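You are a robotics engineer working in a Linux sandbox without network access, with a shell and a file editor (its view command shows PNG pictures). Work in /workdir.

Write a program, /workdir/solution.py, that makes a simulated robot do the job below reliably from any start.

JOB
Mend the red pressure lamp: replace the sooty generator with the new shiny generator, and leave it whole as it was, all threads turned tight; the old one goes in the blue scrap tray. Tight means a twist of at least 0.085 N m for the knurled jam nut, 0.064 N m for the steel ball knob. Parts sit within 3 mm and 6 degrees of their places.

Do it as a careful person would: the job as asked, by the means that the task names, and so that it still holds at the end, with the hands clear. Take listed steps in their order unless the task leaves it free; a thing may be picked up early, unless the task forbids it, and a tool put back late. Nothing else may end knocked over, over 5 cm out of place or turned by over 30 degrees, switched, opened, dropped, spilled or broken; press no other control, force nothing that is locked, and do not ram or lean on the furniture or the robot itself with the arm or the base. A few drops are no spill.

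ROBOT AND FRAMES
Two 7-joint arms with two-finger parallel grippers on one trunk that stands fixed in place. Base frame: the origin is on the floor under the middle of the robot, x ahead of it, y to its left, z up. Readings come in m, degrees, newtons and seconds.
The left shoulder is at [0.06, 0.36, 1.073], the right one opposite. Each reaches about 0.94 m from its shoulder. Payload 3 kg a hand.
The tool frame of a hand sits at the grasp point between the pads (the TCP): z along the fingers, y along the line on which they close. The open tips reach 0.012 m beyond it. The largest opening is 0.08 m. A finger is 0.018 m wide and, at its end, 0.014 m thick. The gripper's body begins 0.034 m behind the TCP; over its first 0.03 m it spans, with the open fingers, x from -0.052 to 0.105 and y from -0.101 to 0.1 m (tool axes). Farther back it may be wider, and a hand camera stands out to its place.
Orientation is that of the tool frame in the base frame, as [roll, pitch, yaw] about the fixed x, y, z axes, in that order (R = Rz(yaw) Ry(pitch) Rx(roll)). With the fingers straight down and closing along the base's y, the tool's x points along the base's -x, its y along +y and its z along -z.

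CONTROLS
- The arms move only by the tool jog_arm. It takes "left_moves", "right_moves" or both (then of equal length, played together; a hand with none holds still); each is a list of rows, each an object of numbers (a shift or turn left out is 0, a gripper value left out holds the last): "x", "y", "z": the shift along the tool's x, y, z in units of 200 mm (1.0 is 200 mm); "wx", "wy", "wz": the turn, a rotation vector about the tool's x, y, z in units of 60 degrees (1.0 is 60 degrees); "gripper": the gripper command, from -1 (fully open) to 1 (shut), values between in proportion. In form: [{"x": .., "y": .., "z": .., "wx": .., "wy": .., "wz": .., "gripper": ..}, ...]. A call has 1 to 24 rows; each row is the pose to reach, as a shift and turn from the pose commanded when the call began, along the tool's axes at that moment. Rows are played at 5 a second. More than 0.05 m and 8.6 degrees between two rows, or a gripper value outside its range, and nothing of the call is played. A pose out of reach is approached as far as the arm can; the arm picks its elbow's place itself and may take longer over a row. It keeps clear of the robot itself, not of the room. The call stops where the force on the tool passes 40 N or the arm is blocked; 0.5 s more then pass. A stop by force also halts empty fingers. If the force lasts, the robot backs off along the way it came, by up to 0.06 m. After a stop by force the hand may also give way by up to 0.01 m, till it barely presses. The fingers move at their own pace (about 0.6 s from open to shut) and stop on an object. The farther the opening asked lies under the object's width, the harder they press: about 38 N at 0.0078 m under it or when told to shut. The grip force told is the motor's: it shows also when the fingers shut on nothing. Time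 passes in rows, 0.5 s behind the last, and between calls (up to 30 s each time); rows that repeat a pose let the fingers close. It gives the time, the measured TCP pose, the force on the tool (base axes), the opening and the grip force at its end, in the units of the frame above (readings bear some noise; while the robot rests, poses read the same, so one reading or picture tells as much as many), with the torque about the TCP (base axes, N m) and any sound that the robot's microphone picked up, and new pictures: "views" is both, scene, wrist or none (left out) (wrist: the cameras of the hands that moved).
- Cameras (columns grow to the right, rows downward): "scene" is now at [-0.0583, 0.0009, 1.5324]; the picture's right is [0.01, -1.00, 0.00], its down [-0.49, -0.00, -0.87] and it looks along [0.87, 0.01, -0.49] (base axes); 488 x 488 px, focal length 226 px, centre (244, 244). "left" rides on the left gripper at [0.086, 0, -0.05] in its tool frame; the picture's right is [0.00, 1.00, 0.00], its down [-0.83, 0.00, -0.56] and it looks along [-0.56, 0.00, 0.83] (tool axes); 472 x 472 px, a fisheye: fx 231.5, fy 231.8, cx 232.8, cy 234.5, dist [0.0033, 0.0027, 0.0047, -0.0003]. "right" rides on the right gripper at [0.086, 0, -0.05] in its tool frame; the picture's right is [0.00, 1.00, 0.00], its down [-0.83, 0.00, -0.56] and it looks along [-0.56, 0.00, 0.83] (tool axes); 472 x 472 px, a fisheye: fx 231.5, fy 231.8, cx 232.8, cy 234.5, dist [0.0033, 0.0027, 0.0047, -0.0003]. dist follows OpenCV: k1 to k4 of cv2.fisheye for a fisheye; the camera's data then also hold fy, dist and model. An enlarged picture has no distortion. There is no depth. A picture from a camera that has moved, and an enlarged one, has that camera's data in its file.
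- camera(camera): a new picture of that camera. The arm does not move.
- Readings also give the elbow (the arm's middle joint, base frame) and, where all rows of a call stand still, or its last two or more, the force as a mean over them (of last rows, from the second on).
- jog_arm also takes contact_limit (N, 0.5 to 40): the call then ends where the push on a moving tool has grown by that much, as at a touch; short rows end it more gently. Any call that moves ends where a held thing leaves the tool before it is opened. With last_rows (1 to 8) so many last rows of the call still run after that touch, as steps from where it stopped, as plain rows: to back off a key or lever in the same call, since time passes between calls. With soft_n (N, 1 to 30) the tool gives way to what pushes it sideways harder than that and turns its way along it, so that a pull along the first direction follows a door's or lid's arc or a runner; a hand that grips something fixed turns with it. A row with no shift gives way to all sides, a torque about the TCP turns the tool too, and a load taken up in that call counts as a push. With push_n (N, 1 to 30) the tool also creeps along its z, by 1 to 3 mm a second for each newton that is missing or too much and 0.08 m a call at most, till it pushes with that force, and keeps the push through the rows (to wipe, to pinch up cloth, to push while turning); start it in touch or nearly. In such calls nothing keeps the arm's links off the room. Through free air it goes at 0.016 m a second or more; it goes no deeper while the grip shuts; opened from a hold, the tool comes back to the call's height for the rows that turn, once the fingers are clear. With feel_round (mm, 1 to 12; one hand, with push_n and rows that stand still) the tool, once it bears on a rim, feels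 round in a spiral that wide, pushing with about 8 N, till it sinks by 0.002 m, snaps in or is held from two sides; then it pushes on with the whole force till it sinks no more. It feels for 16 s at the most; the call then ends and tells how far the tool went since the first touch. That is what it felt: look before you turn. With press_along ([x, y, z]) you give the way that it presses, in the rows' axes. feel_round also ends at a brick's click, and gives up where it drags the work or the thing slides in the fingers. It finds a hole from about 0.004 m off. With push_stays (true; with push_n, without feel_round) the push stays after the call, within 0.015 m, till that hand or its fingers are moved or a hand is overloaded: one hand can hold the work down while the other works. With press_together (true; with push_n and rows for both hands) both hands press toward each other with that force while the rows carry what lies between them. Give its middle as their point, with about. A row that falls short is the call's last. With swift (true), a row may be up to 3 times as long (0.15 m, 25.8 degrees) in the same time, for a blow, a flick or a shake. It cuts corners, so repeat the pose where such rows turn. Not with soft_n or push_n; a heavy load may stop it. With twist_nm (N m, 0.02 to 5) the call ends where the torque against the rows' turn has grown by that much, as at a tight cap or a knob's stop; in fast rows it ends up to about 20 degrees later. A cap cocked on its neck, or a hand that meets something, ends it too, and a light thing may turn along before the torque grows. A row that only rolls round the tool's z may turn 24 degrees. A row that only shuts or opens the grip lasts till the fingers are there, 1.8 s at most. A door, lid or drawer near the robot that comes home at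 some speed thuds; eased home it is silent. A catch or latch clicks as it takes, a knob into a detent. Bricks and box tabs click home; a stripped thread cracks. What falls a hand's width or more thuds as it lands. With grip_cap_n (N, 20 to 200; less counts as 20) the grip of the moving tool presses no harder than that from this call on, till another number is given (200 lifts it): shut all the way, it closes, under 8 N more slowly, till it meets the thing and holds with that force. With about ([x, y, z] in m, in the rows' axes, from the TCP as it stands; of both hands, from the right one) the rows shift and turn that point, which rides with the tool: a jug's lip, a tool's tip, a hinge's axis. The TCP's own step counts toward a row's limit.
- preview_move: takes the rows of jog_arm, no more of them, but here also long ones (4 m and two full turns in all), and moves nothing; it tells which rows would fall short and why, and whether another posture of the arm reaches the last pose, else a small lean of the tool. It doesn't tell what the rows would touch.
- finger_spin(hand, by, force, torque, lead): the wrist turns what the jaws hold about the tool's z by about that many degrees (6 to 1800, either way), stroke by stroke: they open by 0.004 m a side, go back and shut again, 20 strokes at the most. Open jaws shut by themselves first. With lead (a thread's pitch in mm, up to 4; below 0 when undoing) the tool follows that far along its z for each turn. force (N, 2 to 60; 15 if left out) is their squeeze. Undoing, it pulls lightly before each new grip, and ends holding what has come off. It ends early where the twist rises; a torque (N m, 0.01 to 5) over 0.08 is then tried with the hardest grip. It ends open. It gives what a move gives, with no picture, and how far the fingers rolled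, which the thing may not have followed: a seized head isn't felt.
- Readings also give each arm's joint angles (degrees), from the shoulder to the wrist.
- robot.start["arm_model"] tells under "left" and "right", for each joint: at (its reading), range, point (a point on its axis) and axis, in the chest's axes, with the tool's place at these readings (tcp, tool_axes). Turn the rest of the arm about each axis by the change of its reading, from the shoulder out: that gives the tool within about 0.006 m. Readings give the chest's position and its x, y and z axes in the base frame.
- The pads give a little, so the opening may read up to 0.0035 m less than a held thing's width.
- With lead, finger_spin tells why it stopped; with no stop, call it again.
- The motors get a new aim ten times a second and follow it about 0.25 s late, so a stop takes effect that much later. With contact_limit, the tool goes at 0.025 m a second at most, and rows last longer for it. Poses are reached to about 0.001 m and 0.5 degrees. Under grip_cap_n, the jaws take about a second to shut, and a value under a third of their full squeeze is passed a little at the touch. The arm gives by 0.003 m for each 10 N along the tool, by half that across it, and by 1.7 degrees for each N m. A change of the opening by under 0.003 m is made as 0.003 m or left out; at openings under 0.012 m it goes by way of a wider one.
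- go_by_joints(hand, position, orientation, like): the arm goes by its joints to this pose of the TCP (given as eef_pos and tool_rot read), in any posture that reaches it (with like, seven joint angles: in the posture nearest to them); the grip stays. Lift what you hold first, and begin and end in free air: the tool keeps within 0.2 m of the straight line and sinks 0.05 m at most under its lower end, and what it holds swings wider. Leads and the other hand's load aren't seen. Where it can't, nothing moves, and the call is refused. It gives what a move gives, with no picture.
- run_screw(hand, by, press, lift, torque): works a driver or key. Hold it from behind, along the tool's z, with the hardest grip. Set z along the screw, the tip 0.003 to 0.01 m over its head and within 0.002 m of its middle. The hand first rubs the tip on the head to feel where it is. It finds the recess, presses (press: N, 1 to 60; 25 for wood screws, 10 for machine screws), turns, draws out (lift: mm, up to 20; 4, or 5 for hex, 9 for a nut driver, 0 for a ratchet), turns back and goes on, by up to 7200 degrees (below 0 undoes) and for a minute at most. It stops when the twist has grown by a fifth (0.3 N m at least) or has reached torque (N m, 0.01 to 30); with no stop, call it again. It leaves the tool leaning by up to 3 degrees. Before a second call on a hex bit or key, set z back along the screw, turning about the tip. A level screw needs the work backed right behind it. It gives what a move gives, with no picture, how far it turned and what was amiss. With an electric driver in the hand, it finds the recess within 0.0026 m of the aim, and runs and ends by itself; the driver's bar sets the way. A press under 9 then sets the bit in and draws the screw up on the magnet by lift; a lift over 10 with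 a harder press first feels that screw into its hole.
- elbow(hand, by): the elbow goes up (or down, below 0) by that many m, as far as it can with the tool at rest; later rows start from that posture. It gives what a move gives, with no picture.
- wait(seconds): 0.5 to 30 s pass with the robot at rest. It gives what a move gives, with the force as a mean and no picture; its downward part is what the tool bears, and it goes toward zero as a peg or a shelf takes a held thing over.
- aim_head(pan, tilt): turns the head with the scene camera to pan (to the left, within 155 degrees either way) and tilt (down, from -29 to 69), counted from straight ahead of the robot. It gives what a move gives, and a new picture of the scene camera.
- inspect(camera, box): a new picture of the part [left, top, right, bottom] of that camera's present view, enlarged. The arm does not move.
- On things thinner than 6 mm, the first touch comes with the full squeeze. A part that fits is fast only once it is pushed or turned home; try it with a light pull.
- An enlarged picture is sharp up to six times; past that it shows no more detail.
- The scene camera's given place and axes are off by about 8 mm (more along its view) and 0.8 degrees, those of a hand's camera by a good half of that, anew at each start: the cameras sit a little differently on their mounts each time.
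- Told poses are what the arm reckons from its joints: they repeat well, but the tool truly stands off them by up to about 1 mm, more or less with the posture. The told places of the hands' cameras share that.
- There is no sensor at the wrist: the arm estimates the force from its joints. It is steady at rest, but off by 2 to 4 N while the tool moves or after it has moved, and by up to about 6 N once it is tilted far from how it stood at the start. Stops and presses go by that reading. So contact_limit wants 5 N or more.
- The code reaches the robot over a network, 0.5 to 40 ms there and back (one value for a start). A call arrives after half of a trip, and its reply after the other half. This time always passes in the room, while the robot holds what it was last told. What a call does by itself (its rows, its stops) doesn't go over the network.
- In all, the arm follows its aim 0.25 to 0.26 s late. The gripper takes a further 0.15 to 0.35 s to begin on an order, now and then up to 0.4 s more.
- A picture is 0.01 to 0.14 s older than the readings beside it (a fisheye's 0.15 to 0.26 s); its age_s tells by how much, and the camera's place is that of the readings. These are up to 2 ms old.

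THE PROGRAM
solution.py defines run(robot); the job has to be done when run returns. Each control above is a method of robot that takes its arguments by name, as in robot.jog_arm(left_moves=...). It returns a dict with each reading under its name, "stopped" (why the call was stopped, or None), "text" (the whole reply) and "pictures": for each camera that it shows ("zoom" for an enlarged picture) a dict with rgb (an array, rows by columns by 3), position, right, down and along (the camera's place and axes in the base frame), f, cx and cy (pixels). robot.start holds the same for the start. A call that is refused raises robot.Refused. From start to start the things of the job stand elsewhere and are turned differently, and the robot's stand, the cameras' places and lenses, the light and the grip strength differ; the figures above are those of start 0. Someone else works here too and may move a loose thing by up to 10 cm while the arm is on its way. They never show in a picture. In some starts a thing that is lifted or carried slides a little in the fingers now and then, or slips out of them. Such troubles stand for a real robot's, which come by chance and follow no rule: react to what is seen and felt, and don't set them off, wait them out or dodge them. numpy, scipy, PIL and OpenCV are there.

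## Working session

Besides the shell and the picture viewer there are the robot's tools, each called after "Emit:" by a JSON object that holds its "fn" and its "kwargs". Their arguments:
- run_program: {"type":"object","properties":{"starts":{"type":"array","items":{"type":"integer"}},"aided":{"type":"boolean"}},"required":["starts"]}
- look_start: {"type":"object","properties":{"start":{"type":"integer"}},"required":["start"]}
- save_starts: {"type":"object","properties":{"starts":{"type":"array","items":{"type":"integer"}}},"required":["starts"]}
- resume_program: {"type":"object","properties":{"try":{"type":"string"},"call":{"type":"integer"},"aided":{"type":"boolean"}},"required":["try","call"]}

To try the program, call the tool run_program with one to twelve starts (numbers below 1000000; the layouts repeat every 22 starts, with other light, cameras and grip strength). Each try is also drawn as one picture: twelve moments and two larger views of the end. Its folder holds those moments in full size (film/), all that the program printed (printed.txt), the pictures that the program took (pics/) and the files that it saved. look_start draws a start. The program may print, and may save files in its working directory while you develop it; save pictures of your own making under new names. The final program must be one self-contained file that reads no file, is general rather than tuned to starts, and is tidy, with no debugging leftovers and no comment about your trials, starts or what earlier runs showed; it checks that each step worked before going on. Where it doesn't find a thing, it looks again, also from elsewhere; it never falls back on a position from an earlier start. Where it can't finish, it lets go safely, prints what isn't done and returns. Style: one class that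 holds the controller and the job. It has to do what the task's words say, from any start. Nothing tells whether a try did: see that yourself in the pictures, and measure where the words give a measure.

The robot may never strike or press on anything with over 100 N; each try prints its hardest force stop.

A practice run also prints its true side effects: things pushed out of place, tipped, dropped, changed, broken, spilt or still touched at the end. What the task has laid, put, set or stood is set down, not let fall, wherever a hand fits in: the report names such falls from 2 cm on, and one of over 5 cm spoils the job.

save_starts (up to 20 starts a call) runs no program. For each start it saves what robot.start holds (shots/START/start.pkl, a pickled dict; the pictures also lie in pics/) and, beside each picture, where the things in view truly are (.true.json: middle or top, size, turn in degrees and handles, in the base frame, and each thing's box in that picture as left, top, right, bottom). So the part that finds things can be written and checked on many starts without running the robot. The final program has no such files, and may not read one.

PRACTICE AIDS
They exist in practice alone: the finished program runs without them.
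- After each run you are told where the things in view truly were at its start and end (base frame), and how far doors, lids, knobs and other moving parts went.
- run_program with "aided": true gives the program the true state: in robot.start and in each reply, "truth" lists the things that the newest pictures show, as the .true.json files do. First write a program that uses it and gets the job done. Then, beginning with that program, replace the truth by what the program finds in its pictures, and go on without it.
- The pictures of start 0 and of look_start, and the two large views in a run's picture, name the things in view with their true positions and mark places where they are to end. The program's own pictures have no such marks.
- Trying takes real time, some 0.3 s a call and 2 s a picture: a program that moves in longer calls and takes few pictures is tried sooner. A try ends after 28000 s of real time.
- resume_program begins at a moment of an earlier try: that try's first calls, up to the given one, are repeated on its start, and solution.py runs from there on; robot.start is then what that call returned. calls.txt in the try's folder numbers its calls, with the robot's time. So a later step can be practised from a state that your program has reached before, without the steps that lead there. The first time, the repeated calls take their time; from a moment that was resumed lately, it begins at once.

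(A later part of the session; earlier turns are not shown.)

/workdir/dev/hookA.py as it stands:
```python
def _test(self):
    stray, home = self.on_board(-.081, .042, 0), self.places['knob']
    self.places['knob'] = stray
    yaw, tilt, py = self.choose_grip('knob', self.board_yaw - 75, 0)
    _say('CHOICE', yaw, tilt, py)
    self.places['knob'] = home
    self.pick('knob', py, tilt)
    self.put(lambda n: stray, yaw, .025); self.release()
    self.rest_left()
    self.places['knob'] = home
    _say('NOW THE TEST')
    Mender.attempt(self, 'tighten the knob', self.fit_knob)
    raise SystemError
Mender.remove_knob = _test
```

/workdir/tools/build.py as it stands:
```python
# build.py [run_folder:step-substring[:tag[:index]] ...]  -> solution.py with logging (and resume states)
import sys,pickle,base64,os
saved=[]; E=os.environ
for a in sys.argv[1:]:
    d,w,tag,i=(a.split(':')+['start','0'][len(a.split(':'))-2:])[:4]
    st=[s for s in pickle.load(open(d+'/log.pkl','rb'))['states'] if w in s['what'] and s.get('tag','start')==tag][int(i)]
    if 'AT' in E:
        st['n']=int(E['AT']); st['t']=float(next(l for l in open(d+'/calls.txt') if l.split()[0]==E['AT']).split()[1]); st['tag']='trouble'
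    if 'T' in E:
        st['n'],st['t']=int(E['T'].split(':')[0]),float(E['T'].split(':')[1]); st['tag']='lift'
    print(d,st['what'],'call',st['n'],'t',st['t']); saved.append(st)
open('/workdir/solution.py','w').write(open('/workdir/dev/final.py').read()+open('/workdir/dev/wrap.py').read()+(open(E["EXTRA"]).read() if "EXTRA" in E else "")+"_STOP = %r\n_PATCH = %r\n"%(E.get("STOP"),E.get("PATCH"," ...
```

```bash
cd /workdir && sed -n 930,1371p dev/final.py
```

```text
    def is_on_thread(self, name):
        return self.places[name][2] < self.mouth(name)[2] - .002

    def comes_free(self, name):
        """Grips a part that has been unscrewed and tries it with a light pull. Lets go if it is still caught."""
        point = self.tcp()
        self.grasp(name)
        if self.rise(.008, step=.002, contact_limit=6):
            return True
        self.move(point)
        self.open_fingers()
        return False

    def unscrew_knob(self):
        loose = not self.is_on_thread('knob')
        for _ in range(6):
            if loose or 'come off' in self.spin(-1080):
                self.places['knob'] = level(self.places['knob'], self.tcp()[2] - PARTS['knob'].grip)
                if self.comes_free('knob'):
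                    return
            loose = False
        raise RuntimeError('the knob does not come off')

    def nut_yaws(self):
        """The ends of a stroke on the nut, on the side where the wrist never comes straight."""
        first = bearing(self.places['stub'] - SHOULDERS['left']) + 17 - 180
        return first, first + STROKE

    def track_lamp(self):
        """Notes how the lamp has turned about the nut. Returns by how much."""
        before, stub = self.lamp_yaw(), self.places['stub']
        self.find('gallery', .015)
        self.places['stub'] = stub
        return abs(wrap(self.lamp_yaw() - before))

    def unscrew_nut(self):
        """The generator stands in the way of the palm, so the tilted hand turns the nut from the side."""
        nut, (first, last) = PARTS['nut'], self.nut_yaws()
        point, lead = self.tcp() - .001 * UP, THREAD_PITCH * 1.25 * STROKE / 360
        self.places['stub'] = level(self.places['nut'], self.board[2])
        for strokes in (22 * self.is_on_thread('nut'), 3, 3, 3):
            for _ in range(strokes):
                self.move(point, first, turn=8.3)
                self.grip(0, force=20)
                point[2] = min(point[2] + lead, self.mouth('nut')[2] + nut.grip)
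                self.move(point, last, turn=7.3)
                self.grip(nut.opening)
            self.track_lamp()
            self.places['nut'] = self.mouth('nut')
            self.move(self.mouth('nut') + nut.grip * UP)
            if self.comes_free('nut'):
                return
        raise RuntimeError('the nut does not come off')

    def twist(self, angle, within):
        """Turns the nut clockwise while pressing the lamp down. Returns whether it resisted within some angle."""
        path = [(.0035, 0), (.007, 0), (.007, 0)] + [(.007, turn) for turn in np.linspace(0, angle, 9)[1:]]
        down, (yaw, tilt) = self.tool().T @ -UP, self.aims['left']
        rows = [jog_row(depth * down, turn * down) for depth, turn in path + [(.007, angle), (0, angle)]]
        resisted = not self.jog(rows, twist_nm=.25)
        self.aims['left'] = self.heading('left', yaw), tilt
        return resisted and yaw - self.aims['left'][0] < within

    def twists_tight(self):
        """Twists the nut on. It is tight if it resists and then twice more at once, or if it takes the lamp along."""
        return self.twist(STROKE / 3, STROKE) and self.twist(12, 8) and self.twist(12, 8) or self.track_lamp() > 12

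    def screw_nut(self):
        """Runs the nut most of the way down with quick strokes, and the rest with twists that feel for its end."""
        nut, (first, last) = PARTS['nut'], self.nut_yaws()
        point, lead = self.mouth('nut') + (nut.grip - .001) * UP, THREAD_PITCH * 1.25 * STROKE / 360
        self.places['nut'] = self.seat('nut')
        for _ in range(16):
            self.move(point, last, turn=8.3)
            self.grip(0, force=20)
            point -= lead * UP
            self.move(point - .0007 * UP, first, turn=7.3)
            self.grip(nut.opening)
        self.track_lamp()
        for _ in range(14):
            self.move(level(point, self.seat('nut')[2] + nut.grip), last, turn=8.3)
            self.grip(0)
            tight = any(self.twists_tight() for _ in range(3))
            self.grip(nut.opening)
            if tight:
                return
        raise RuntimeError('the nut does not tighten')

    def pull_burner(self):
        """Pulls the burner out of its snap while the right hand holds the lamp down."""
        self.grasp('burner')
        point = self.on_lamp(-.014, -.037, .130)
        try:
            self.move(point - .08 * toward(40) + .025 * UP, 40, 60, 'right', opening=0)
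            self.move(point + .009 * UP, hand='right', contact_limit=7)
            if self.move(point - .008 * UP, hand='right', step=.002, contact_limit=5):
                raise RuntimeError("the right hand does not feel the lamp's deck")
            self.rise(-.003, 'right')
            self.rise(.012, step=.002)
        finally:
            self.rest_right()

    def push_burner(self):
        """Pushes the held burner down, ever harder, and eases off if that fails. Returns whether it has snapped in."""
        down = (self.tool().T @ -UP).tolist()
        return any('snap' in self.call('jog_arm', left_moves=[{'x': 0}] * 14, push_n=force, press_along=down)['text']
                   for force in (26, 28, 30, 6))

    # ------------------------------------------------------------ the steps of the job

    def survey(self):
        """Finds the lamp, measures the camera's mount on its hood, and finds how the board lies."""
        self.move(RIGHT_REST, 40, 30, 'right')
        for y in (.15, 0, .3):
            self.move(np.array([.55, y, LOOKOUT]), 0, 15)
            overview = self.look(np.array([.7, y, .9]), .8)
            closer = [self.look(eye + way, .4) for eye, way in red_patches(overview, self.mount)]
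            guess = find_hood(closer, self.mount)
            if guess is not None:
                self.move(level(guess, LOOKOUT))
                hood = find_hood([self.look(guess, .25)], self.mount)
                if hood is not None and np.linalg.norm(hood - guess) < .025:
                    break
        else:
            raise RuntimeError('the red lamp is nowhere to be seen')
        self.board = self.calibrate(hood) - PARTS['hood'].seat * UP
        board = locate(overview, MODELS['board'], self.board, [.015, .015, 0, 0, 0, 45], self.mount)[0]
        if board.support < MODELS['board']['least']:
            raise RuntimeError('the repair board is not under the lamp')
        self.board_yaw = self.burner_yaw = bearing(board.turn[:, 0])
        self.places = dict(gallery=self.board, stud=self.board, stub=self.on_board(-STUB_RADIUS, 0, 0),
                           block=self.on_board(*BLOCK))
        self.places.update({name: self.seat(name) for name in PARTS})
        self.places['new generator'] = self.parking('new generator')
        self.tray = find_tray(overview, self.board[2] + TRAY_RIM)

    def calibrate(self, hood):
        """Finds the mount with which pictures from all round agree on the hood's place, and returns that place."""
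        shape, views, feet = MODELS['hood'], [], []
        for yaw, tilt, place in CALIBRATION_POSES:
            self.move(hood + place, yaw, tilt)
            view = self.look(hood + shape['middle'] * UP, shape['size'])
            fit = locate(view, shape, hood, [.02] * 3, self.mount)[0]
            if fit.support > shape['least']:
                views.append(view)
                feet.append(fit.foot)
                hood = np.mean(feet, axis=0)
        if len(views) < 5:
            raise RuntimeError('the hood is not seen from enough sides')
        equations = np.vstack([np.hstack([np.eye(3), -view['tool']]) for view in views])
        hood, shift = np.linalg.lstsq(equations, np.concatenate(feet), rcond=None)[0].reshape(2, 3)
        state = np.r_[hood, 0, 0, 0, self.mount[:3] + shift, self.mount[3:]]
        state = refine(views, shape, state, state, np.repeat([.01, 0, .01, 1], 3), (6, 4, 3, 2, 1.5, 1.5))
        self.mount = state[6:]
        return state[:3]

    def remove_knob(self):
        self.take('knob', 0)
        self.park(self.board_yaw - 75)

    def remove_hood(self):
        self.take('hood', self.board_yaw - 45)
        self.park(self.board_yaw - 70)

    def measure_lamp_yaw(self):
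        """The burner shows how the lamp is turned, and so where the parts under it are."""
        self.travel(self.seat('burner') + .18 * UP, self.board_yaw)
        self.spot('burner')
        self.places['stub'] = self.places['gallery'] - STUB_RADIUS * toward(self.burner_yaw)
        self.places.update({name: self.seat(name) for name in ('cup', 'nut', 'old generator')})

    def remove_globe(self):
        self.take('globe', self.lamp_yaw() - 140, -45)
        self.park(self.board_yaw - 150, .04, 'block')

    def lead_burner(self, place, yaw):
        """Takes the burner between the socket and the block, low and round the generator."""
        height = self.board[2] + .141
        self.lift(height)
        turned = self.aims['left'][0] + wrap(yaw - bearing((self.tool() @ self.held['left'].turn)[:, 0]))
        self.carry(self.on_lamp(.03, .03, .141), turned, step=.02)
        self.carry(level(place('burner'), height), step=.02)
        self.burner_yaw = yaw

    def remove_burner(self):
        self.take('burner', self.burner_yaw)
        self.lead_burner(self.parking, self.board_yaw)
        self.set_down(self.parking, .05, 'block')
        self.release()

    def remove_cup(self):
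        if not self.held['left']:
            self.travel(self.seat('cup') + .09 * UP, self.lamp_yaw())
            self.spot('gallery')
            if apart(self.places['cup'], self.seat('cup')) < .01:
                self.places['cup'] = self.seat('cup')
        self.take('cup', self.lamp_yaw())
        self.park(self.lamp_yaw() + 25)

    def remove_nut(self):
        self.take('nut', self.nut_yaws()[0], -45)
        self.park(self.lamp_yaw() - 120)

    def draw_generator(self, name):
        """The right hand draws the generator out of the lamp from the side."""
        self.places[name] = self.seat(name)
        self.rest_left()
        point = self.grip_point(name, 50)
        self.move(point - .07 * toward(50) + .028 * UP, 50, 60, 'right', opening=.03)
        self.move(point - .03 * toward(50) + .003 * UP, 50, 70, 'right')
        self.move(point, hand='right')
        self.grasp(name, 'right')
        self.rise(.04, 'right', step=.005)
        self.move(point - .13 * toward(60) + .05 * UP, hand='right')

    def see_tray(self, point, size=.25):
        return find_tray(self.look(point, size, 'right'), self.board[2] + TRAY_RIM)

    def see_rod(self, point, size=.15):
        """The sooty generator where it lies on the board, clear of other things, or None."""
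        view, tubes = self.look(point, size, 'right'), self.tubes('old generator')
        leave_out(view, np.zeros(6), hulls(tubes[tubes[:, 3] > .03], self.board[2]))
        return next((rod for rod in find_rods(view, self.board[2] + .003)
                     if self.is_over_board(rod.middle) and gap(rod.middle[None], tubes) > .005), None)

    def look_round(self, see):
        """What the right hand's camera first sees in that way from some places over the board, or None."""
        for place in ((-.06, -.19, .24), (0, -.25, .3), (-.03, -.12, .3)):
            self.move(level(self.tcp('right'), max(self.tcp('right')[2], self.board[2] + .2)), hand='right')
            self.move(self.on_board(*place), 40, 0, 'right')
            found = see(level(self.tcp('right'), self.board[2]), .45)
            if found:
                return found
        return None

    def look_for_tray(self):
        self.tray = self.look_round(self.see_tray)
        if not self.tray:
            raise RuntimeError('the blue tray is nowhere to be seen')
        return self.tray

    def rod_pose(self, name, rod):
        """TCP and yaw at which the right hand has most room to grip the lying generator from above."""
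        poses = [(level(rod.middle + along * toward(yaw), self.board[2] + .013), yaw)
                 for yaw in (wrap(rod.yaw), wrap(rod.yaw + 180)) if RIGHT_YAWS[0] < yaw < RIGHT_YAWS[1]
                 for along in (0, .011, -.011, .022, -.022, .033, -.033)]
        rooms = [self.room('right', point, leaned('right', point, attitude(yaw, 0)), .02, name) - 1e-5 * abs(yaw - 30)
                 - .1 * apart(point, rod.middle) for point, yaw in poses]
        if max(rooms) < -MARGIN:
            raise RuntimeError(f'the hand has no room round the {name}')
        return poses[np.argmax(rooms)]

    def pick_up_generator(self, name, rod):
        """The right hand takes the generator from where it lies on the board, by its tube or its wider collar."""
        point, yaw = self.rod_pose(name, rod)
        self.move(level(point, self.board[2] + .2), yaw, 0, 'right', opening=.02)
        self.move(point + .1 * UP, hand='right')
        expected, rod = rod, self.see_rod(rod.middle)
        if not rod or apart(rod.middle, expected.middle) > .015:
            raise RuntimeError(f'the {name} does not stay in one place')
        point += rod.middle - expected.middle
        self.move(point + .01 * UP, hand='right', contact_limit=8)
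        self.move(point - .005 * UP, hand='right', step=.002, contact_limit=5)
        if self.tcp('right')[2] > point[2] + .004:
            raise RuntimeError(f'something is in the way of the {name}')
        self.move(level(point, max(point[2], self.tcp('right')[2])), hand='right')
        self.places[name] = rod.middle - ROD_SIDES[1] / 2 * toward(yaw)
        self.grasp(name, 'right', .0047)
        self.rise(.03, 'right', step=.005)

    def recover_generator(self, name):
        """Gets the generator that has been lost back into the right hand, unless it is seen in the tray."""
        self.rest_left()
        tray, rod = self.look_for_tray(), self.look_round(self.see_rod)
        if rod:
            self.pick_up_generator(name, rod)
        elif tray.covered < COVERED:
            self.rest_right()
            self.places[name] = self.seat(name)
            self.travel(self.seat(name) + .14 * UP, self.lamp_yaw())
            if not self.find(name):
                raise RuntimeError(f'the {name} is neither in the lamp nor seen on the board')
            self.draw_generator(name)

    def scrap_generator(self):
        name = 'old generator'
        if not self.held['right']:
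            (self.recover_generator if name in self.lost else self.draw_generator)(name)
        if self.held['right']:
            self.lay_in_tray(name)
        del self.places[name]
        self.rest_right()

    def tray_pose(self, tray):
        """TCP and yaw at which the right hand has most room to lay the generator along the tray's middle."""
        yaws = [30 + wrap(2 * (tray.yaw - 30)) / 2 + turn for turn in (0, 15, -15, 30, -30, -180, -165, -195)]
        along = np.linalg.norm(self.held['right'].foot) - ROD_SIDES[1] / 2
        poses = [(tray.middle + (along + shift) * toward(yaw), yaw, 2e-5 * abs(yaw - yaws[0]) + .1 * abs(shift))
                 for yaw in yaws if RIGHT_YAWS[0] < yaw < RIGHT_YAWS[1] for shift in (0, -.008, .008)]
        return max(poses, key=lambda pose: self.room('right', pose[0], attitude(pose[1], -12), .02) - pose[2])[:2]

    def lay_in_tray(self, name):
        """Lays the generator from the right hand in the tray, and checks that it is seen there."""
        tray = self.look_for_tray()
        for _ in range(4):
            point, yaw = self.tray_pose(tray)
            self.move(point + .15 * UP, yaw, -12, 'right')
            self.move(point + .06 * UP, hand='right')
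            expected, tray = tray, self.see_tray(tray.middle) or self.look_for_tray()
            if apart(tray.middle, expected.middle) < .015 and apart(self.tcp('right'), point) < .01:
                break
            self.rise(.09, 'right')
        else:
            raise RuntimeError('the tray does not stay in one place')
        point += tray.middle - expected.middle
        self.move(point + .02 * UP, hand='right', contact_limit=8)
        if not any(not self.move(point - .012 * UP, hand='right', step=.002, contact_limit=5)
                   and self.tcp('right')[2] < point[2] + .01 for _ in range(2)):
            raise RuntimeError("the generator does not reach the tray's floor")
        self.rise(.0015, 'right')
        self.held['right'] = None
        self.grip(.018, 'right')
        self.rise(.13, 'right', step=.02)
        self.tray = self.see_tray(tray.middle)
        if not self.tray or self.tray.covered < COVERED:
            self.places[name] = self.ground(point)
            self.lost.add(name)
            raise RuntimeError(f'the {name} is not seen in the tray')

    def fit_generator(self):
        self.take('new generator', 60)
        self.put(self.seat, 60 + self.lamp_yaw() - self.board_yaw, .033, 'stub')
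        self.release()

    def fit_nut(self):
        self.take('nut', self.lamp_yaw() - 120, -45)
        self.put(self.mouth, self.nut_yaws()[1], .087, 'gallery')
        self.open_fingers()
        cup_parked = not self.is_astray('cup')
        self.screw_nut()
        self.confirm('nut', self.seat('nut'))
        self.places['stub'] = level(self.places['nut'], self.board[2])
        self.track_lamp()
        if cup_parked:
            self.places['cup'] = self.parking('cup')
        self.rest_left()

    def fit_cup(self):
        self.take('cup', self.lamp_yaw() + 25)
        self.put(self.seat, self.lamp_yaw(), .063, 'gallery')
        self.release()

    def fit_burner(self):
        """A burner that has not snapped in is kept in the hand for another try, unless it resists a light pull."""
        self.take('burner', self.burner_yaw)
        self.lead_burner(self.mouth, self.lamp_yaw())
        self.set_down(self.mouth, .026, 'gallery')
        snapped = self.push_burner()
        if snapped or not self.rise(.015, step=.002, contact_limit=12):
            self.open_fingers()
            self.jog([jog_row(self.tool().T @ UP * .04, np.zeros(3))])
            self.move(self.seat('burner') + .15 * UP)
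            self.confirm('burner', self.seat('burner'))
        if not snapped:
            raise RuntimeError('the burner does not snap home')
        self.places['stud'] = level(self.places['burner'], self.board[2])

    def fit_globe(self):
        self.take('globe', self.board_yaw - 150, -45)
        self.put(self.seat, self.lamp_yaw() - 140, .04, 'gallery')
        self.release()

    def fit_hood(self):
        self.take('hood', self.board_yaw - 70)
        self.put(self.seat, self.lamp_yaw() - 45, .03)
        self.release()
        self.rest_left()

    def fit_knob(self):
        self.take('knob', self.board_yaw - 75)
        self.put(self.mouth, 0, .014, 'stud')
        self.held['left'] = None
        if not any('twist' in self.spin(1080, torque=.1) for _ in range(5)):
            raise RuntimeError('the knob does not tighten')
        self.confirm('knob', self.seat('knob'))
        self.rest_left()

    # ------------------------------------------------------------ the job

    def recover(self):
        """Opens fingers that are shut on anything but their part, and takes an empty right hand aside."""
        for hand, held in self.held.items():
            if not held and self.now[hand + '_gripper_force'] > 5:
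                self.grip(min(self.now[hand + '_opening'] + .011, .08), hand)
        if self.board is not None and not self.held['right']:
            self.rest_right()

    def let_go(self):
        """Sets down whatever is held, at its parking place or else on what lies beneath, and clears the hands."""
        with suppress(RuntimeError, self.robot.Refused):
            if self.held['left']:
                self.park(self.aims['left'][0])
        for hand in SHOULDERS:
            with suppress(RuntimeError, self.robot.Refused):
                if self.held[hand]:
                    self.move(level(self.tcp(hand), self.board[2]), hand=hand, contact_limit=6)
                    self.open_fingers(hand)
        with suppress(RuntimeError, self.robot.Refused):
            self.recover()
            if self.places:
                self.rest_left()

    def attempt(self, what, step):
        for again in range(4):
            try:
                if again:
                    self.recover()
                step()
                return True
            except (RuntimeError, self.robot.Refused) as trouble:
                print(f'Trying to {what}: {trouble}')
        return False

    def run(self):
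        steps = [('find the lamp', self.survey), ('take off the knob', self.remove_knob),
                 ('take off the hood', self.remove_hood), ('see how the lamp is turned', self.measure_lamp_yaw),
                 ('take off the globe', self.remove_globe), ('pull the burner', self.remove_burner),
                 ('take off the cup', self.remove_cup), ('unscrew the jam nut', self.remove_nut),
                 ('scrap the sooty generator', self.scrap_generator), ('fit the new generator', self.fit_generator),
                 ('tighten the jam nut', self.fit_nut), ('fit the cup', self.fit_cup),
                 ('fit the burner', self.fit_burner), ('fit the globe', self.fit_globe),
                 ('fit the hood', self.fit_hood), ('tighten the knob', self.fit_knob)]
        while steps and self.attempt(*steps[0]):
            del steps[0]
        if steps:
            self.let_go()
        print('Not done: ' + ', '.join(what for what, _ in steps) if steps else 'The lamp is mended.')


def run(robot):
    Mender(robot).run()
```

```bash
cd /workdir && EXTRA=dev/hookA.py python3 tools/build.py "runs/062_start41:take off the knob:trouble:0"
```

```text
runs/062_start41 take off the knob call 58 t 266.0
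```

Emit:
{"fn": "resume_program", "kwargs": {"try": "062_start41", "call": 58}}

```text
start 41: the program ran to its end; ended at 558 s after 102 calls; force stops 0; side effects: none; picture: runs/065_start41/film.png
truly, at the start (base frame, m): shiny generator middle [0.695, -0.025, 0.877], turned -90.0 degrees; preheater cup middle [0.728, 0.11, 0.984], turned -90.0 degrees; dusty glass globe middle [0.755, 0.11, 0.995], turned -90.0 degrees; red enamel hood middle [0.755, 0.11, 1.064], turned -90.0 degrees; knurled jam nut middle [0.728, 0.11, 0.963], turned -90.0 degrees; tarnished burner middle [0.742, 0.11, 1.024], turned -90.0 degrees; steel ball knob middle [0.755, 0.11, 1.103], turned -90.0 degrees; scrap top [0.81, -0.095, 0.836], turned -90.0 degrees
truly, at the end (base frame, m): shiny generator middle [0.695, -0.025, 0.877], turned -90.0 degrees; preheater cup middle [0.728, 0.113, 0.984], turned -96.0 degrees; dusty glass globe middle [0.755, 0.11, 0.995], turned -95.0 degrees; red enamel hood middle [0.755, 0.11, 1.064], turned -95.0 degrees; knurled jam nut middle [0.728, 0.113, 0.963], turned -96.0 degrees; tarnished burner middle [0.742, 0.111, 1.024], turned -96.0 degrees; steel ball knob middle [0.755, 0.11, 1.103], turned -100.0 degrees; scrap top [0.81, -0.095, 0.836], turned -90.0 degrees; red lamp fount middle [0.754, 0.11, 0.896], turned -96.0 degrees; repair board middle [0.755, 0.11, 0.833], turned -90.0 degrees; filler cap middle [0.963, 0.147, 0.968], turned -90.0 degrees; looped generator tube middle [1.03, 0.146, 1.069], turned -90.0 degrees
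truly, parts that move: fuel valve wheel turns from 0 (shut) to 180 (open) degrees: 0 at the start, 0 to 0 on the way, 0 at the end; lantern bail turns from 0 (shut) to 160 (open) degrees: -0 at the start, -0 to -0 on the way, -0 at the end; generator jam nut turns from 0 (shut) to 1440 (open) degrees: 0 at the start, 0 to 0 on the way, 0 at the end; left mantle holder turns from 0 (shut) to 8 (open) degrees: 0 at the start, 0 to 0 on the way, 0 at the end; right mantle holder turns from 0 (shut) to 8 (open) degrees: -0 at the start, -0 to -0 on the way, -0 at the end
   (call 160)
calls 160 t 558.0
```

```bash
cd /workdir; cat runs/065_start41/printed.txt | tail -20; echo ---; cat runs/065_start41/log.txt | cut -c1-200 | tail -90
```

```text
   (call 160)
calls 160 t 558.0
---
   see 74 pic 8 knob  [-88.5, 103.1, 0.0] sup 0.85  moved [-0.2, -0.4, 0.0] 
   see 75 pic 9 knob  [-88.3, 103.1, 0.0] sup 0.81  moved [0.9, 2.6, 0.0] 
   see 76 pic 10 knob  [-88.5, 102.9, 0.0] sup 0.83  moved [-4.6, -0.9, 0.0] 
   see 77 pic 11 knob  [-88.3, 103.5, 0.0] sup 0.80  moved [-88.3, -116.5, 0.0] 
   see 78 pic 12 knob  [-88.4, 103.1, 0.0] sup 0.86  moved [-0.1, -0.4, 0.0] 
   see 79 pic 13 knob  [-68.5, 327.4, -12.0] sup 0.33  moved [1.0, 6.9, 0.0] 
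   see 80 pic 14 knob  [-67.3, 342.1, -12.0] sup 0.38  moved [1.5, 7.4, 0.0] 
81 289.7 jog_ l 20  [-88.1, 103.7, 311.2] -5 F [-2, -2, 1] op 40.4 0 q [3, -3, 10, 124, -11, 25, 17] 
82 291.6 jog_ l 7  [-88.4, 102.3, 55.7] -5 F [-2, -1, 2] op 40.4 0 q [31, 27, -27, 125, -58, -10, 67] 
   see 84 pic 15 knob  [-87.6, 104.1, 0.0] sup 0.59  moved [0.7, 1.0, 0.0] 
85 293.5 jog_ l 1  [-87.6, 104.3, 45.5] -5 F [-2, -2, 2] op 40.4 0 q [34, 29, -29, 125, -58, -12, 68] 
86 295.0 jog_ l 1 {'contact_limit': 7} [-87.7, 104.5, 20.5] -5 F [-2, -1, 2] op 40.4 0 q [39, 35, -35, 124, -54, -16, 68] 
87 295.7 jog_ l 1  [-87.5, 103.2, 21.4] -5 F [-2, -3, 2] op 40.4 0 q [40, 35, -35, 124, -54, -16, 67] 
88 297.2 jog_ l 1 {'grip_cap_n': 25} [-87.6, 103.5, 21.4] -5 F [-2, -3, 1] op 23.8 23 q [40, 35, -35, 124, -54, -16, 67] 
89 299.1 jog_ l 7 {'contact_limit': 12} [-87.6, 103.3, 51.4] -5 F [-2, -1, 1] op 23.8 24 q [33, 28, -28, 125, -57, -10, 66] 
90 303.4 jog_ l 18  [-87.9, 105.1, 312.8] -5 F [-2, -1, 2] op 23.8 23 q [1, -4, 12, 125, -10, 24, 16] 
   see 92 pic 16 knob held [-87.7, 105.4, 290.9] sup 0.65  moved [0.2, -0.2, -0.2] 
   see 92 pic 16 knob held [-87.9, 105.3, 290.8] sup 0.57  moved [0.0, -0.3, 8.7] 
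   see 92 pic 16 knob held [-88.5, 104.8, 290.5] sup 0.48  moved [-0.7, -0.8, 4.4] 
93 306.0 jog_ l 4  [-81.6, 41.6, 312.9] -30 F [-2, -1, 1] op 23.8 23 q [6, 1, 12, 119, 15, 26, -23] 
94 317.2 jog_ l 7 {'contact_limit': 8} [-80.4, 42.2, 46.3] -30 F [-2, -2, 0] op 23.8 23 q [-2, 30, 24, 125, 24, -8, -40] 
   see 96 pic 17 knob held [-80.6, 42.0, 24.9] sup 0.54  moved [-0.3, -0.3, 0.1] 
   see 96 pic 17 knob held [-80.7, 42.0, 24.9] sup 0.54  moved [-0.4, -0.3, 9.1] 
   see 96 pic 17 knob held [-81.2, 41.8, 24.4] sup 0.57  moved [-0.9, -0.5, 4.6] 
97 319.4 jog_ l 1 {'contact_limit': 10} [-81.0, 42.5, 46.0] -30 F [-3, -2, 1] op 23.8 23 q [-1, 30, 24, 126, 25, -9, -40] 
98 321.0 jog_ l 5 {'contact_limit': 6} [-80.9, 42.5, 30.1] -30 F [-2, -2, 2] op 23.8 23 q [-2, 32, 24, 125, 24, -11, -40] 
99 322.8 jog_ l 8 {'contact_limit': 5} [-81.6, 41.2, 21.2] -30 F [-3, -2, 3] op 23.8 23 q [-2, 34, 24, 125, 24, -12, -40] STOP stopped in row 7 (left hand): the force on the tool changed by as much as
100 323.8 jog_ l 1 {'grip_cap_n': 200} [-82.8, 39.5, 22.5] -30 F [-7, -5, 5] op 39.1 0 q [-2, 34, 25, 125, 24, -11, -40] 
101 324.9 jog_ l 3  [-81.2, 41.1, 56.3] -30 F [-3, -2, 2] op 39.8 0 q [-1, 28, 23, 126, 24, -8, -39] 
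   see 103 pic 18 knob  [-81.6, 41.5, 0.0] sup 0.68  moved [-0.6, -0.5, 0.0] 
104 328.1 jog_ l 8  [-80.8, 41.4, 360.0] -30 F [-2, -1, 2] op 39.8 0 q [6, -2, 12, 115, 13, 33, -21] 
105 329.8 jog_ l 6  [-140.2, 130.0, 361.2] -60 F [-1, -2, 1] op 39.8 0 q [3, 1, 9, 100, 0, 80, -48] 
106 330.6 jog_ l 1  [-139.7, 129.8, 359.0] -60 F [-1, -1, 2] op 39.8 0 q [4, 1, 9, 99, 0, 80, -48] 
NOW THE TEST
===== tighten the knob call 106 cpu 5
107 333.6 jog_ l 6  [-80.5, 42.8, 310.7] -30 F [-3, -2, 1] op 39.8 0 q [7, 1, 12, 119, 15, 26, -23] 
108 335.7 jog_ l 7  [-81.5, 42.5, 55.3] -30 F [0, -2, 1] op 39.8 0 q [0, 28, 23, 126, 27, -8, -41] 
   see 110 pic 19 knob  [-82.1, 41.7, 0.0] sup 0.66  moved [-1.1, -0.3, 0.0] 
111 337.6 jog_ l 1  [-81.5, 41.8, 46.6] -30 F [-2, -1, 3] op 39.8 0 q [-1, 30, 24, 125, 27, -8, -41] 
112 339.4 jog_ l 1 {'contact_limit': 7} [-81.5, 41.8, 24.2] -30 F [-4, -2, 2] op 39.8 0 q [-2, 34, 25, 125, 26, -11, -42] STOP stopped in row 1 (left hand): the force on the tool changed by as much as
113 340.1 jog_ l 1 {'contact_limit': 6} [-82.7, 41.7, 22.8] -30 F [-3, -2, 6] op 39.6 0 q [-2, 34, 25, 125, 25, -12, -42] 
114 340.8 jog_ l 1  [-82.4, 41.5, 22.6] -30 F [-4, -1, 9] op 39.6 0 q [0, 33, 23, 125, 26, -11, -41] 
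115 342.3 jog_ l 1 {'grip_cap_n': 25} [-82.3, 41.7, 18.6] -30 F [-3, -2, 2] op 23.7 23 q [-1, 34, 24, 124, 26, -11, -41] 
116 344.1 jog_ l 6 {'contact_limit': 12} [-82.7, 42.3, 48.9] -30 F [-3, -2, 2] op 23.7 23 q [-1, 29, 24, 126, 26, -8, -40] 
117 348.2 jog_ l 18  [-82.9, 41.9, 309.5] -30 F [-2, -2, 1] op 23.7 23 q [5, 1, 13, 120, 16, 26, -24] 
   see 119 pic 20 knob held [-82.7, 41.7, 291.5] sup 0.76  moved [-0.0, 0.0, 0.5] 
   see 119 pic 20 knob held [-82.4, 42.0, 291.7] sup 0.65  moved [0.2, 0.4, 9.7] 
   see 119 pic 20 knob held [-83.3, 42.0, 291.3] sup 0.77  moved [-0.7, 0.3, 5.3] 
120 350.8 jog_ l 4  [-88.1, 105.3, 308.9] -5 F [-2, -2, 2] op 23.7 23 q [1, -3, 12, 125, -11, 24, 17] 
121 362.0 jog_ l 7 {'contact_limit': 8} [-88.1, 103.2, 43.6] -5 F [-1, -2, 2] op 23.7 23 q [36, 30, -31, 125, -57, -12, 68] 
   see 123 pic 21 knob held [-88.1, 103.3, 25.6] sup 0.55  moved [-0.0, 0.2, 0.2] 
   see 123 pic 21 knob held [-88.1, 103.4, 25.6] sup 0.52  moved [0.0, 0.4, 9.2] 
   see 123 pic 21 knob held [-88.6, 102.8, 25.1] sup 0.63  moved [-0.5, -0.3, 4.7] 
124 364.0 jog_ l 1 {'contact_limit': 10} [-88.5, 104.7, 43.3] -5 F [-3, -1, 1] op 23.7 23 q [35, 30, -31, 125, -57, -13, 68] 
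125 365.5 jog_ l 5 {'contact_limit': 6} [-88.3, 105.4, 25.5] -5 F [-2, -2, 0] op 23.7 23 q [38, 33, -34, 124, -55, -15, 67] 
126 367.2 jog_ l 8 {'contact_limit': 5} [-88.0, 105.3, 17.8] -5 F [-2, -1, 2] op 23.7 23 q [39, 35, -35, 124, -54, -17, 67] STOP stopped in row 6 (left hand): the force on the tool changed by as much 
127 368.2 jog_ l 1 {'grip_cap_n': 200} [-88.0, 105.4, 17.8] -5 F [-2, 0, 2] op 39.6 0 q [39, 35, -35, 124, -54, -17, 67] 
128 369.3 jog_ l 3  [-88.0, 105.4, 52.7] -5 F [-3, -2, 1] op 39.6 0 q [32, 28, -27, 125, -58, -10, 66] 
   see 130 pic 22 knob  [-87.3, 105.3, 0.0] sup 0.61  moved [0.7, 0.3, 0.0] 
131 372.3 jog_ l 7  [-88.4, 104.1, 311.1] -5 F [-2, -2, 1] op 39.6 0 q [0, -3, 14, 124, -11, 25, 17] 
132 374.8 jog_ l 10  [-87.0, 104.9, 311.4] -75 F [-2, 0, 1] op 39.6 0 q [2, 12, 12, 93, -3, 75, -60] 
133 376.8 jog_ l 7  [-86.6, 105.3, 49.9] -75 F [0, -1, 2] op 39.6 0 q [3, 28, 10, 110, -7, 42, -57] 
   see 135 pic 23 knob  [-86.5, 105.4, 0.0] sup 0.49  moved [0.8, 0.1, 0.0] 
136 378.6 jog_ l 1  [-86.5, 105.3, 39.2] -75 F [-2, 0, 2] op 39.6 0 q [3, 29, 10, 110, -8, 41, -57] 
137 380.1 jog_ l 1 {'contact_limit': 7} [-87.9, 105.7, 15.4] -75 F [-2, 0, 2] op 39.6 0 q [4, 31, 10, 110, -8, 39, -56] 
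138 380.8 jog_ l 1  [-85.8, 105.4, 14.6] -75 F [-1, 0, 1] op 39.6 0 q [4, 32, 10, 110, -8, 40, -56] 
139 382.5 jog_ l 1 {'grip_cap_n': 25} [-85.8, 105.4, 14.4] -75 F [-1, 0, 1] op 24.4 23 q [4, 32, 10, 110, -8, 40, -56] 
140 384.5 jog_ l 7 {'contact_limit': 12} [-86.2, 105.6, 44.8] -75 F [-1, 0, 1] op 24.4 23 q [3, 28, 11, 110, -7, 43, -57] 
141 388.6 jog_ l 18  [-87.4, 105.4, 305.2] -75 F [-2, -2, 0] op 24.1 22 q [2, 12, 13, 94, -3, 74, -60] 
   see 143 pic 24 knob held [-87.4, 105.3, 290.8] sup 0.71  moved [0.7, -0.1, -0.0] 
   see 143 pic 24 knob held [-87.5, 105.2, 290.9] sup 0.73  moved [0.6, -0.2, 9.0] 
   see 143 pic 24 knob held [-87.4, 105.6, 290.9] sup 0.67  moved [0.6, 0.2, 5.0] 
144 392.4 jog_ l 10  [0.4, -0.1, 305.4] 0 F [0, 0, 0] op 24.1 22 q [17, 40, 5, 50, -4, 90, 21] 
145 393.4 jog_ l 1 {'contact_limit': 8} [-0.5, 0.5, 294.4] 0 F [-2, -1, 1] op 24.1 22 q [17, 39, 5, 53, -3, 88, 21] 
   see 147 pic 25 knob held [-0.1, 0.7, 279.9] sup 0.59  moved [0.1, 0.3, -0.1] 
   see 147 pic 25 knob held [-0.2, 0.6, 279.9] sup 0.52  moved [0.0, 0.1, 8.9] 
   see 147 pic 25 knob held [-0.2, 0.6, 279.9] sup 0.54  moved [-0.1, 0.1, 4.9] 
   see 148 pic 26 stud  [0.1, 0.1, 0.0] sup 0.80  moved [0.1, 0.1, 0.0] 
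149 395.5 jog_ l 1 {'contact_limit': 10} [-0.4, -0.7, 294.4] 0 F [-2, -1, 1] op 24.1 22 q [17, 40, 5, 52, -3, 88, 21] 
150 396.4 jog_ l 2 {'contact_limit': 6} [0.2, -0.2, 288.4] 0 F [-1, -1, 1] op 24.1 22 q [17, 39, 5, 55, -3, 86, 21] 
151 398.1 jog_ l 8 {'contact_limit': 5} [0.0, 0.1, 279.9] 0 F [0, -1, 2] op 24.1 22 q [17, 38, 5, 57, -3, 85, 21] STOP stopped in row 6 (left hand): the force on the tool changed by as much as was ask
152 462.6 fing l 0 {'by': 1080, 'lead': 1.0, 'torque': 0.1} [0.2, 0.2, 276.2] 180 F [-1, 0, 1] op 38.2 0 q [5, 41, 27, 56, -17, 87, -154] 
153 526.7 fing l 0 {'by': 1080, 'lead': 1.0, 'torque': 0.1} [-0.7, 0.4, 273.2] 140 F [-2, -2, 2] op 38.0 0 q [2, 42, 32, 57, -20, 86, -192] 
154 551.9 fing l 0 {'by': 1080, 'lead': 1.0, 'torque': 0.1} [-0.3, -0.5, 272.9] -119 F [-1, -1, 1] op 37.7 0 q [10, 40, 17, 57, -11, 86, -95] STOP the twist at the wrist rose to the torque asked for
155 553.0 jog_ l 3  [-0.7, -0.7, 307.1] -119 F [-1, -1, 1] op 37.7 0 q [11, 41, 17, 49, -11, 91, -95] 
   see 157 pic 27 knob  [-0.1, 0.1, 260.0] sup 0.56  moved [-0.3, -0.0, 0.0] 
158 555.1 jog_ l 2  [-0.6, -0.4, 359.7] -119 F [-1, -1, 1] op 37.7 0 q [12, 42, 17, 40, -12, 95, -96] 
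159 557.2 jog_ l 8  [-139.7, 129.7, 358.9] -60 F [-1, -1, 2] op 37.7 0 q [2, 1, 10, 100, 0, 79, -47] 
160 558.0 jog_ l 1  [-140.2, 130.3, 360.4] -60 F [-1, 0, 2] op 37.7 0 q [2, 1, 10, 100, 0, 79, -48] 
TROUBLE SystemError()
```

View /workdir/runs/065_start41/film.png

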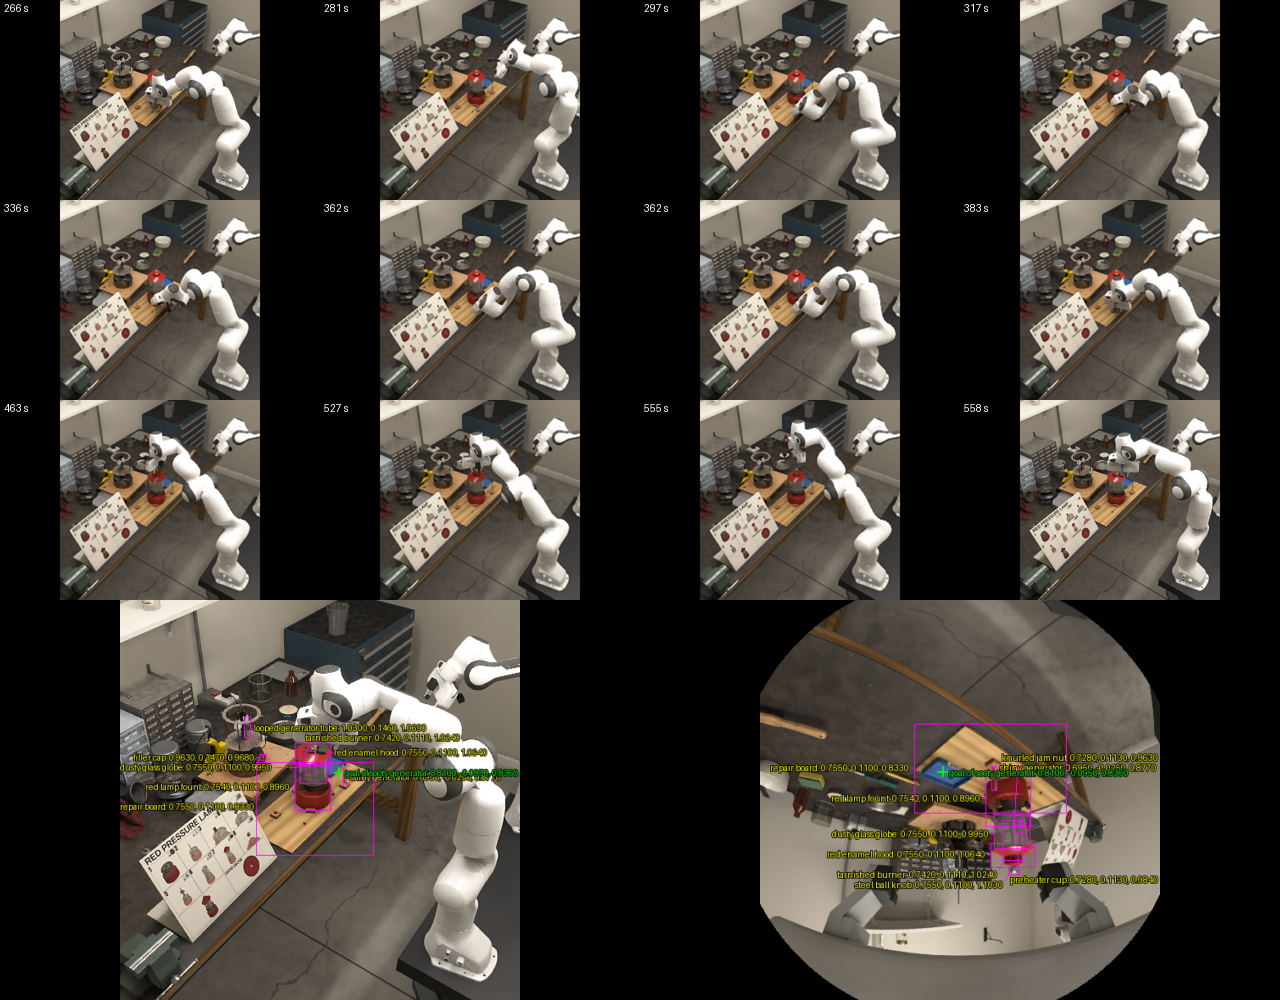

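```bash
cd /workdir && awk 'length>120' dev/final.py; cp dev/final.py dev/final_v10.py; cp dev/final.py solution.py; python3 -c "import ast;ast.parse(open('solution.py').read())" && (OMP_NUM_THREADS=1 timeout 200 python3 dev/faults.py 2>&1 | tail -30 | cut -c1-170)
```

```text
  slipped globe [0.055 0.16  0.   ]
Trying to fit the globe: the globe slipped out of the fingers
The lamp is mended.
   calls 619 {}
  slipped hood [-0.047  0.22   0.   ]
Trying to fit the hood: the hood slipped out of the fingers
The lamp is mended.
   calls 619 {}
  slipped knob [-0.088  0.105  0.   ]
Trying to tighten the knob: the knob slipped out of the fingers
The lamp is mended.
   calls 619 {}
  slipped old
Trying to scrap the sooty generator: the old generator slipped out of the fingers
The lamp is mended.
   calls 646 {}
  dropped nut (-0.027, -0.12) 90 56
Trying to tighten the jam nut: the nut slipped out of the fingers
Trying to tighten the jam nut: the nut is not seen standing anywhere
Trying to tighten the jam nut: the nut is not seen standing anywhere
Trying to tighten the jam nut: the nut is not seen standing anywhere
Not done: tighten the jam nut, fit the cup, fit the burner, fit the globe, fit the hood, tighten the knob
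   calls 494 {'knob': [-88, 105, 0], 'hood': [-47, 220, 0], 'globe': [55, 160, 0], 'burner': [55, 160, 3], 'cup': [28, 0, 115], 'nut': [-35, -132, 10]}
  dropped old generator (-0.03, -0.09) 90 56
Trying to scrap the sooty generator: the old generator slipped out of the fingers
Trying to scrap the sooty generator: the hand has no room round the old generator
Trying to scrap the sooty generator: the hand has no room round the old generator
Trying to scrap the sooty generator: the hand has no room round the old generator
Not done: scrap the sooty generator, fit the new generator, tighten the jam nut, fit the cup, fit the burner, fit the globe, fit the hood, tighten the knob
   calls 340 {'knob': [-88, 105, 0], 'hood': [-47, 220, 0], 'globe': [55, 160, 0], 'burner': [55, 160, 3], 'cup': [28, 0, 115], 'nut': [5, -32, 115], 'new generator': [-6
```

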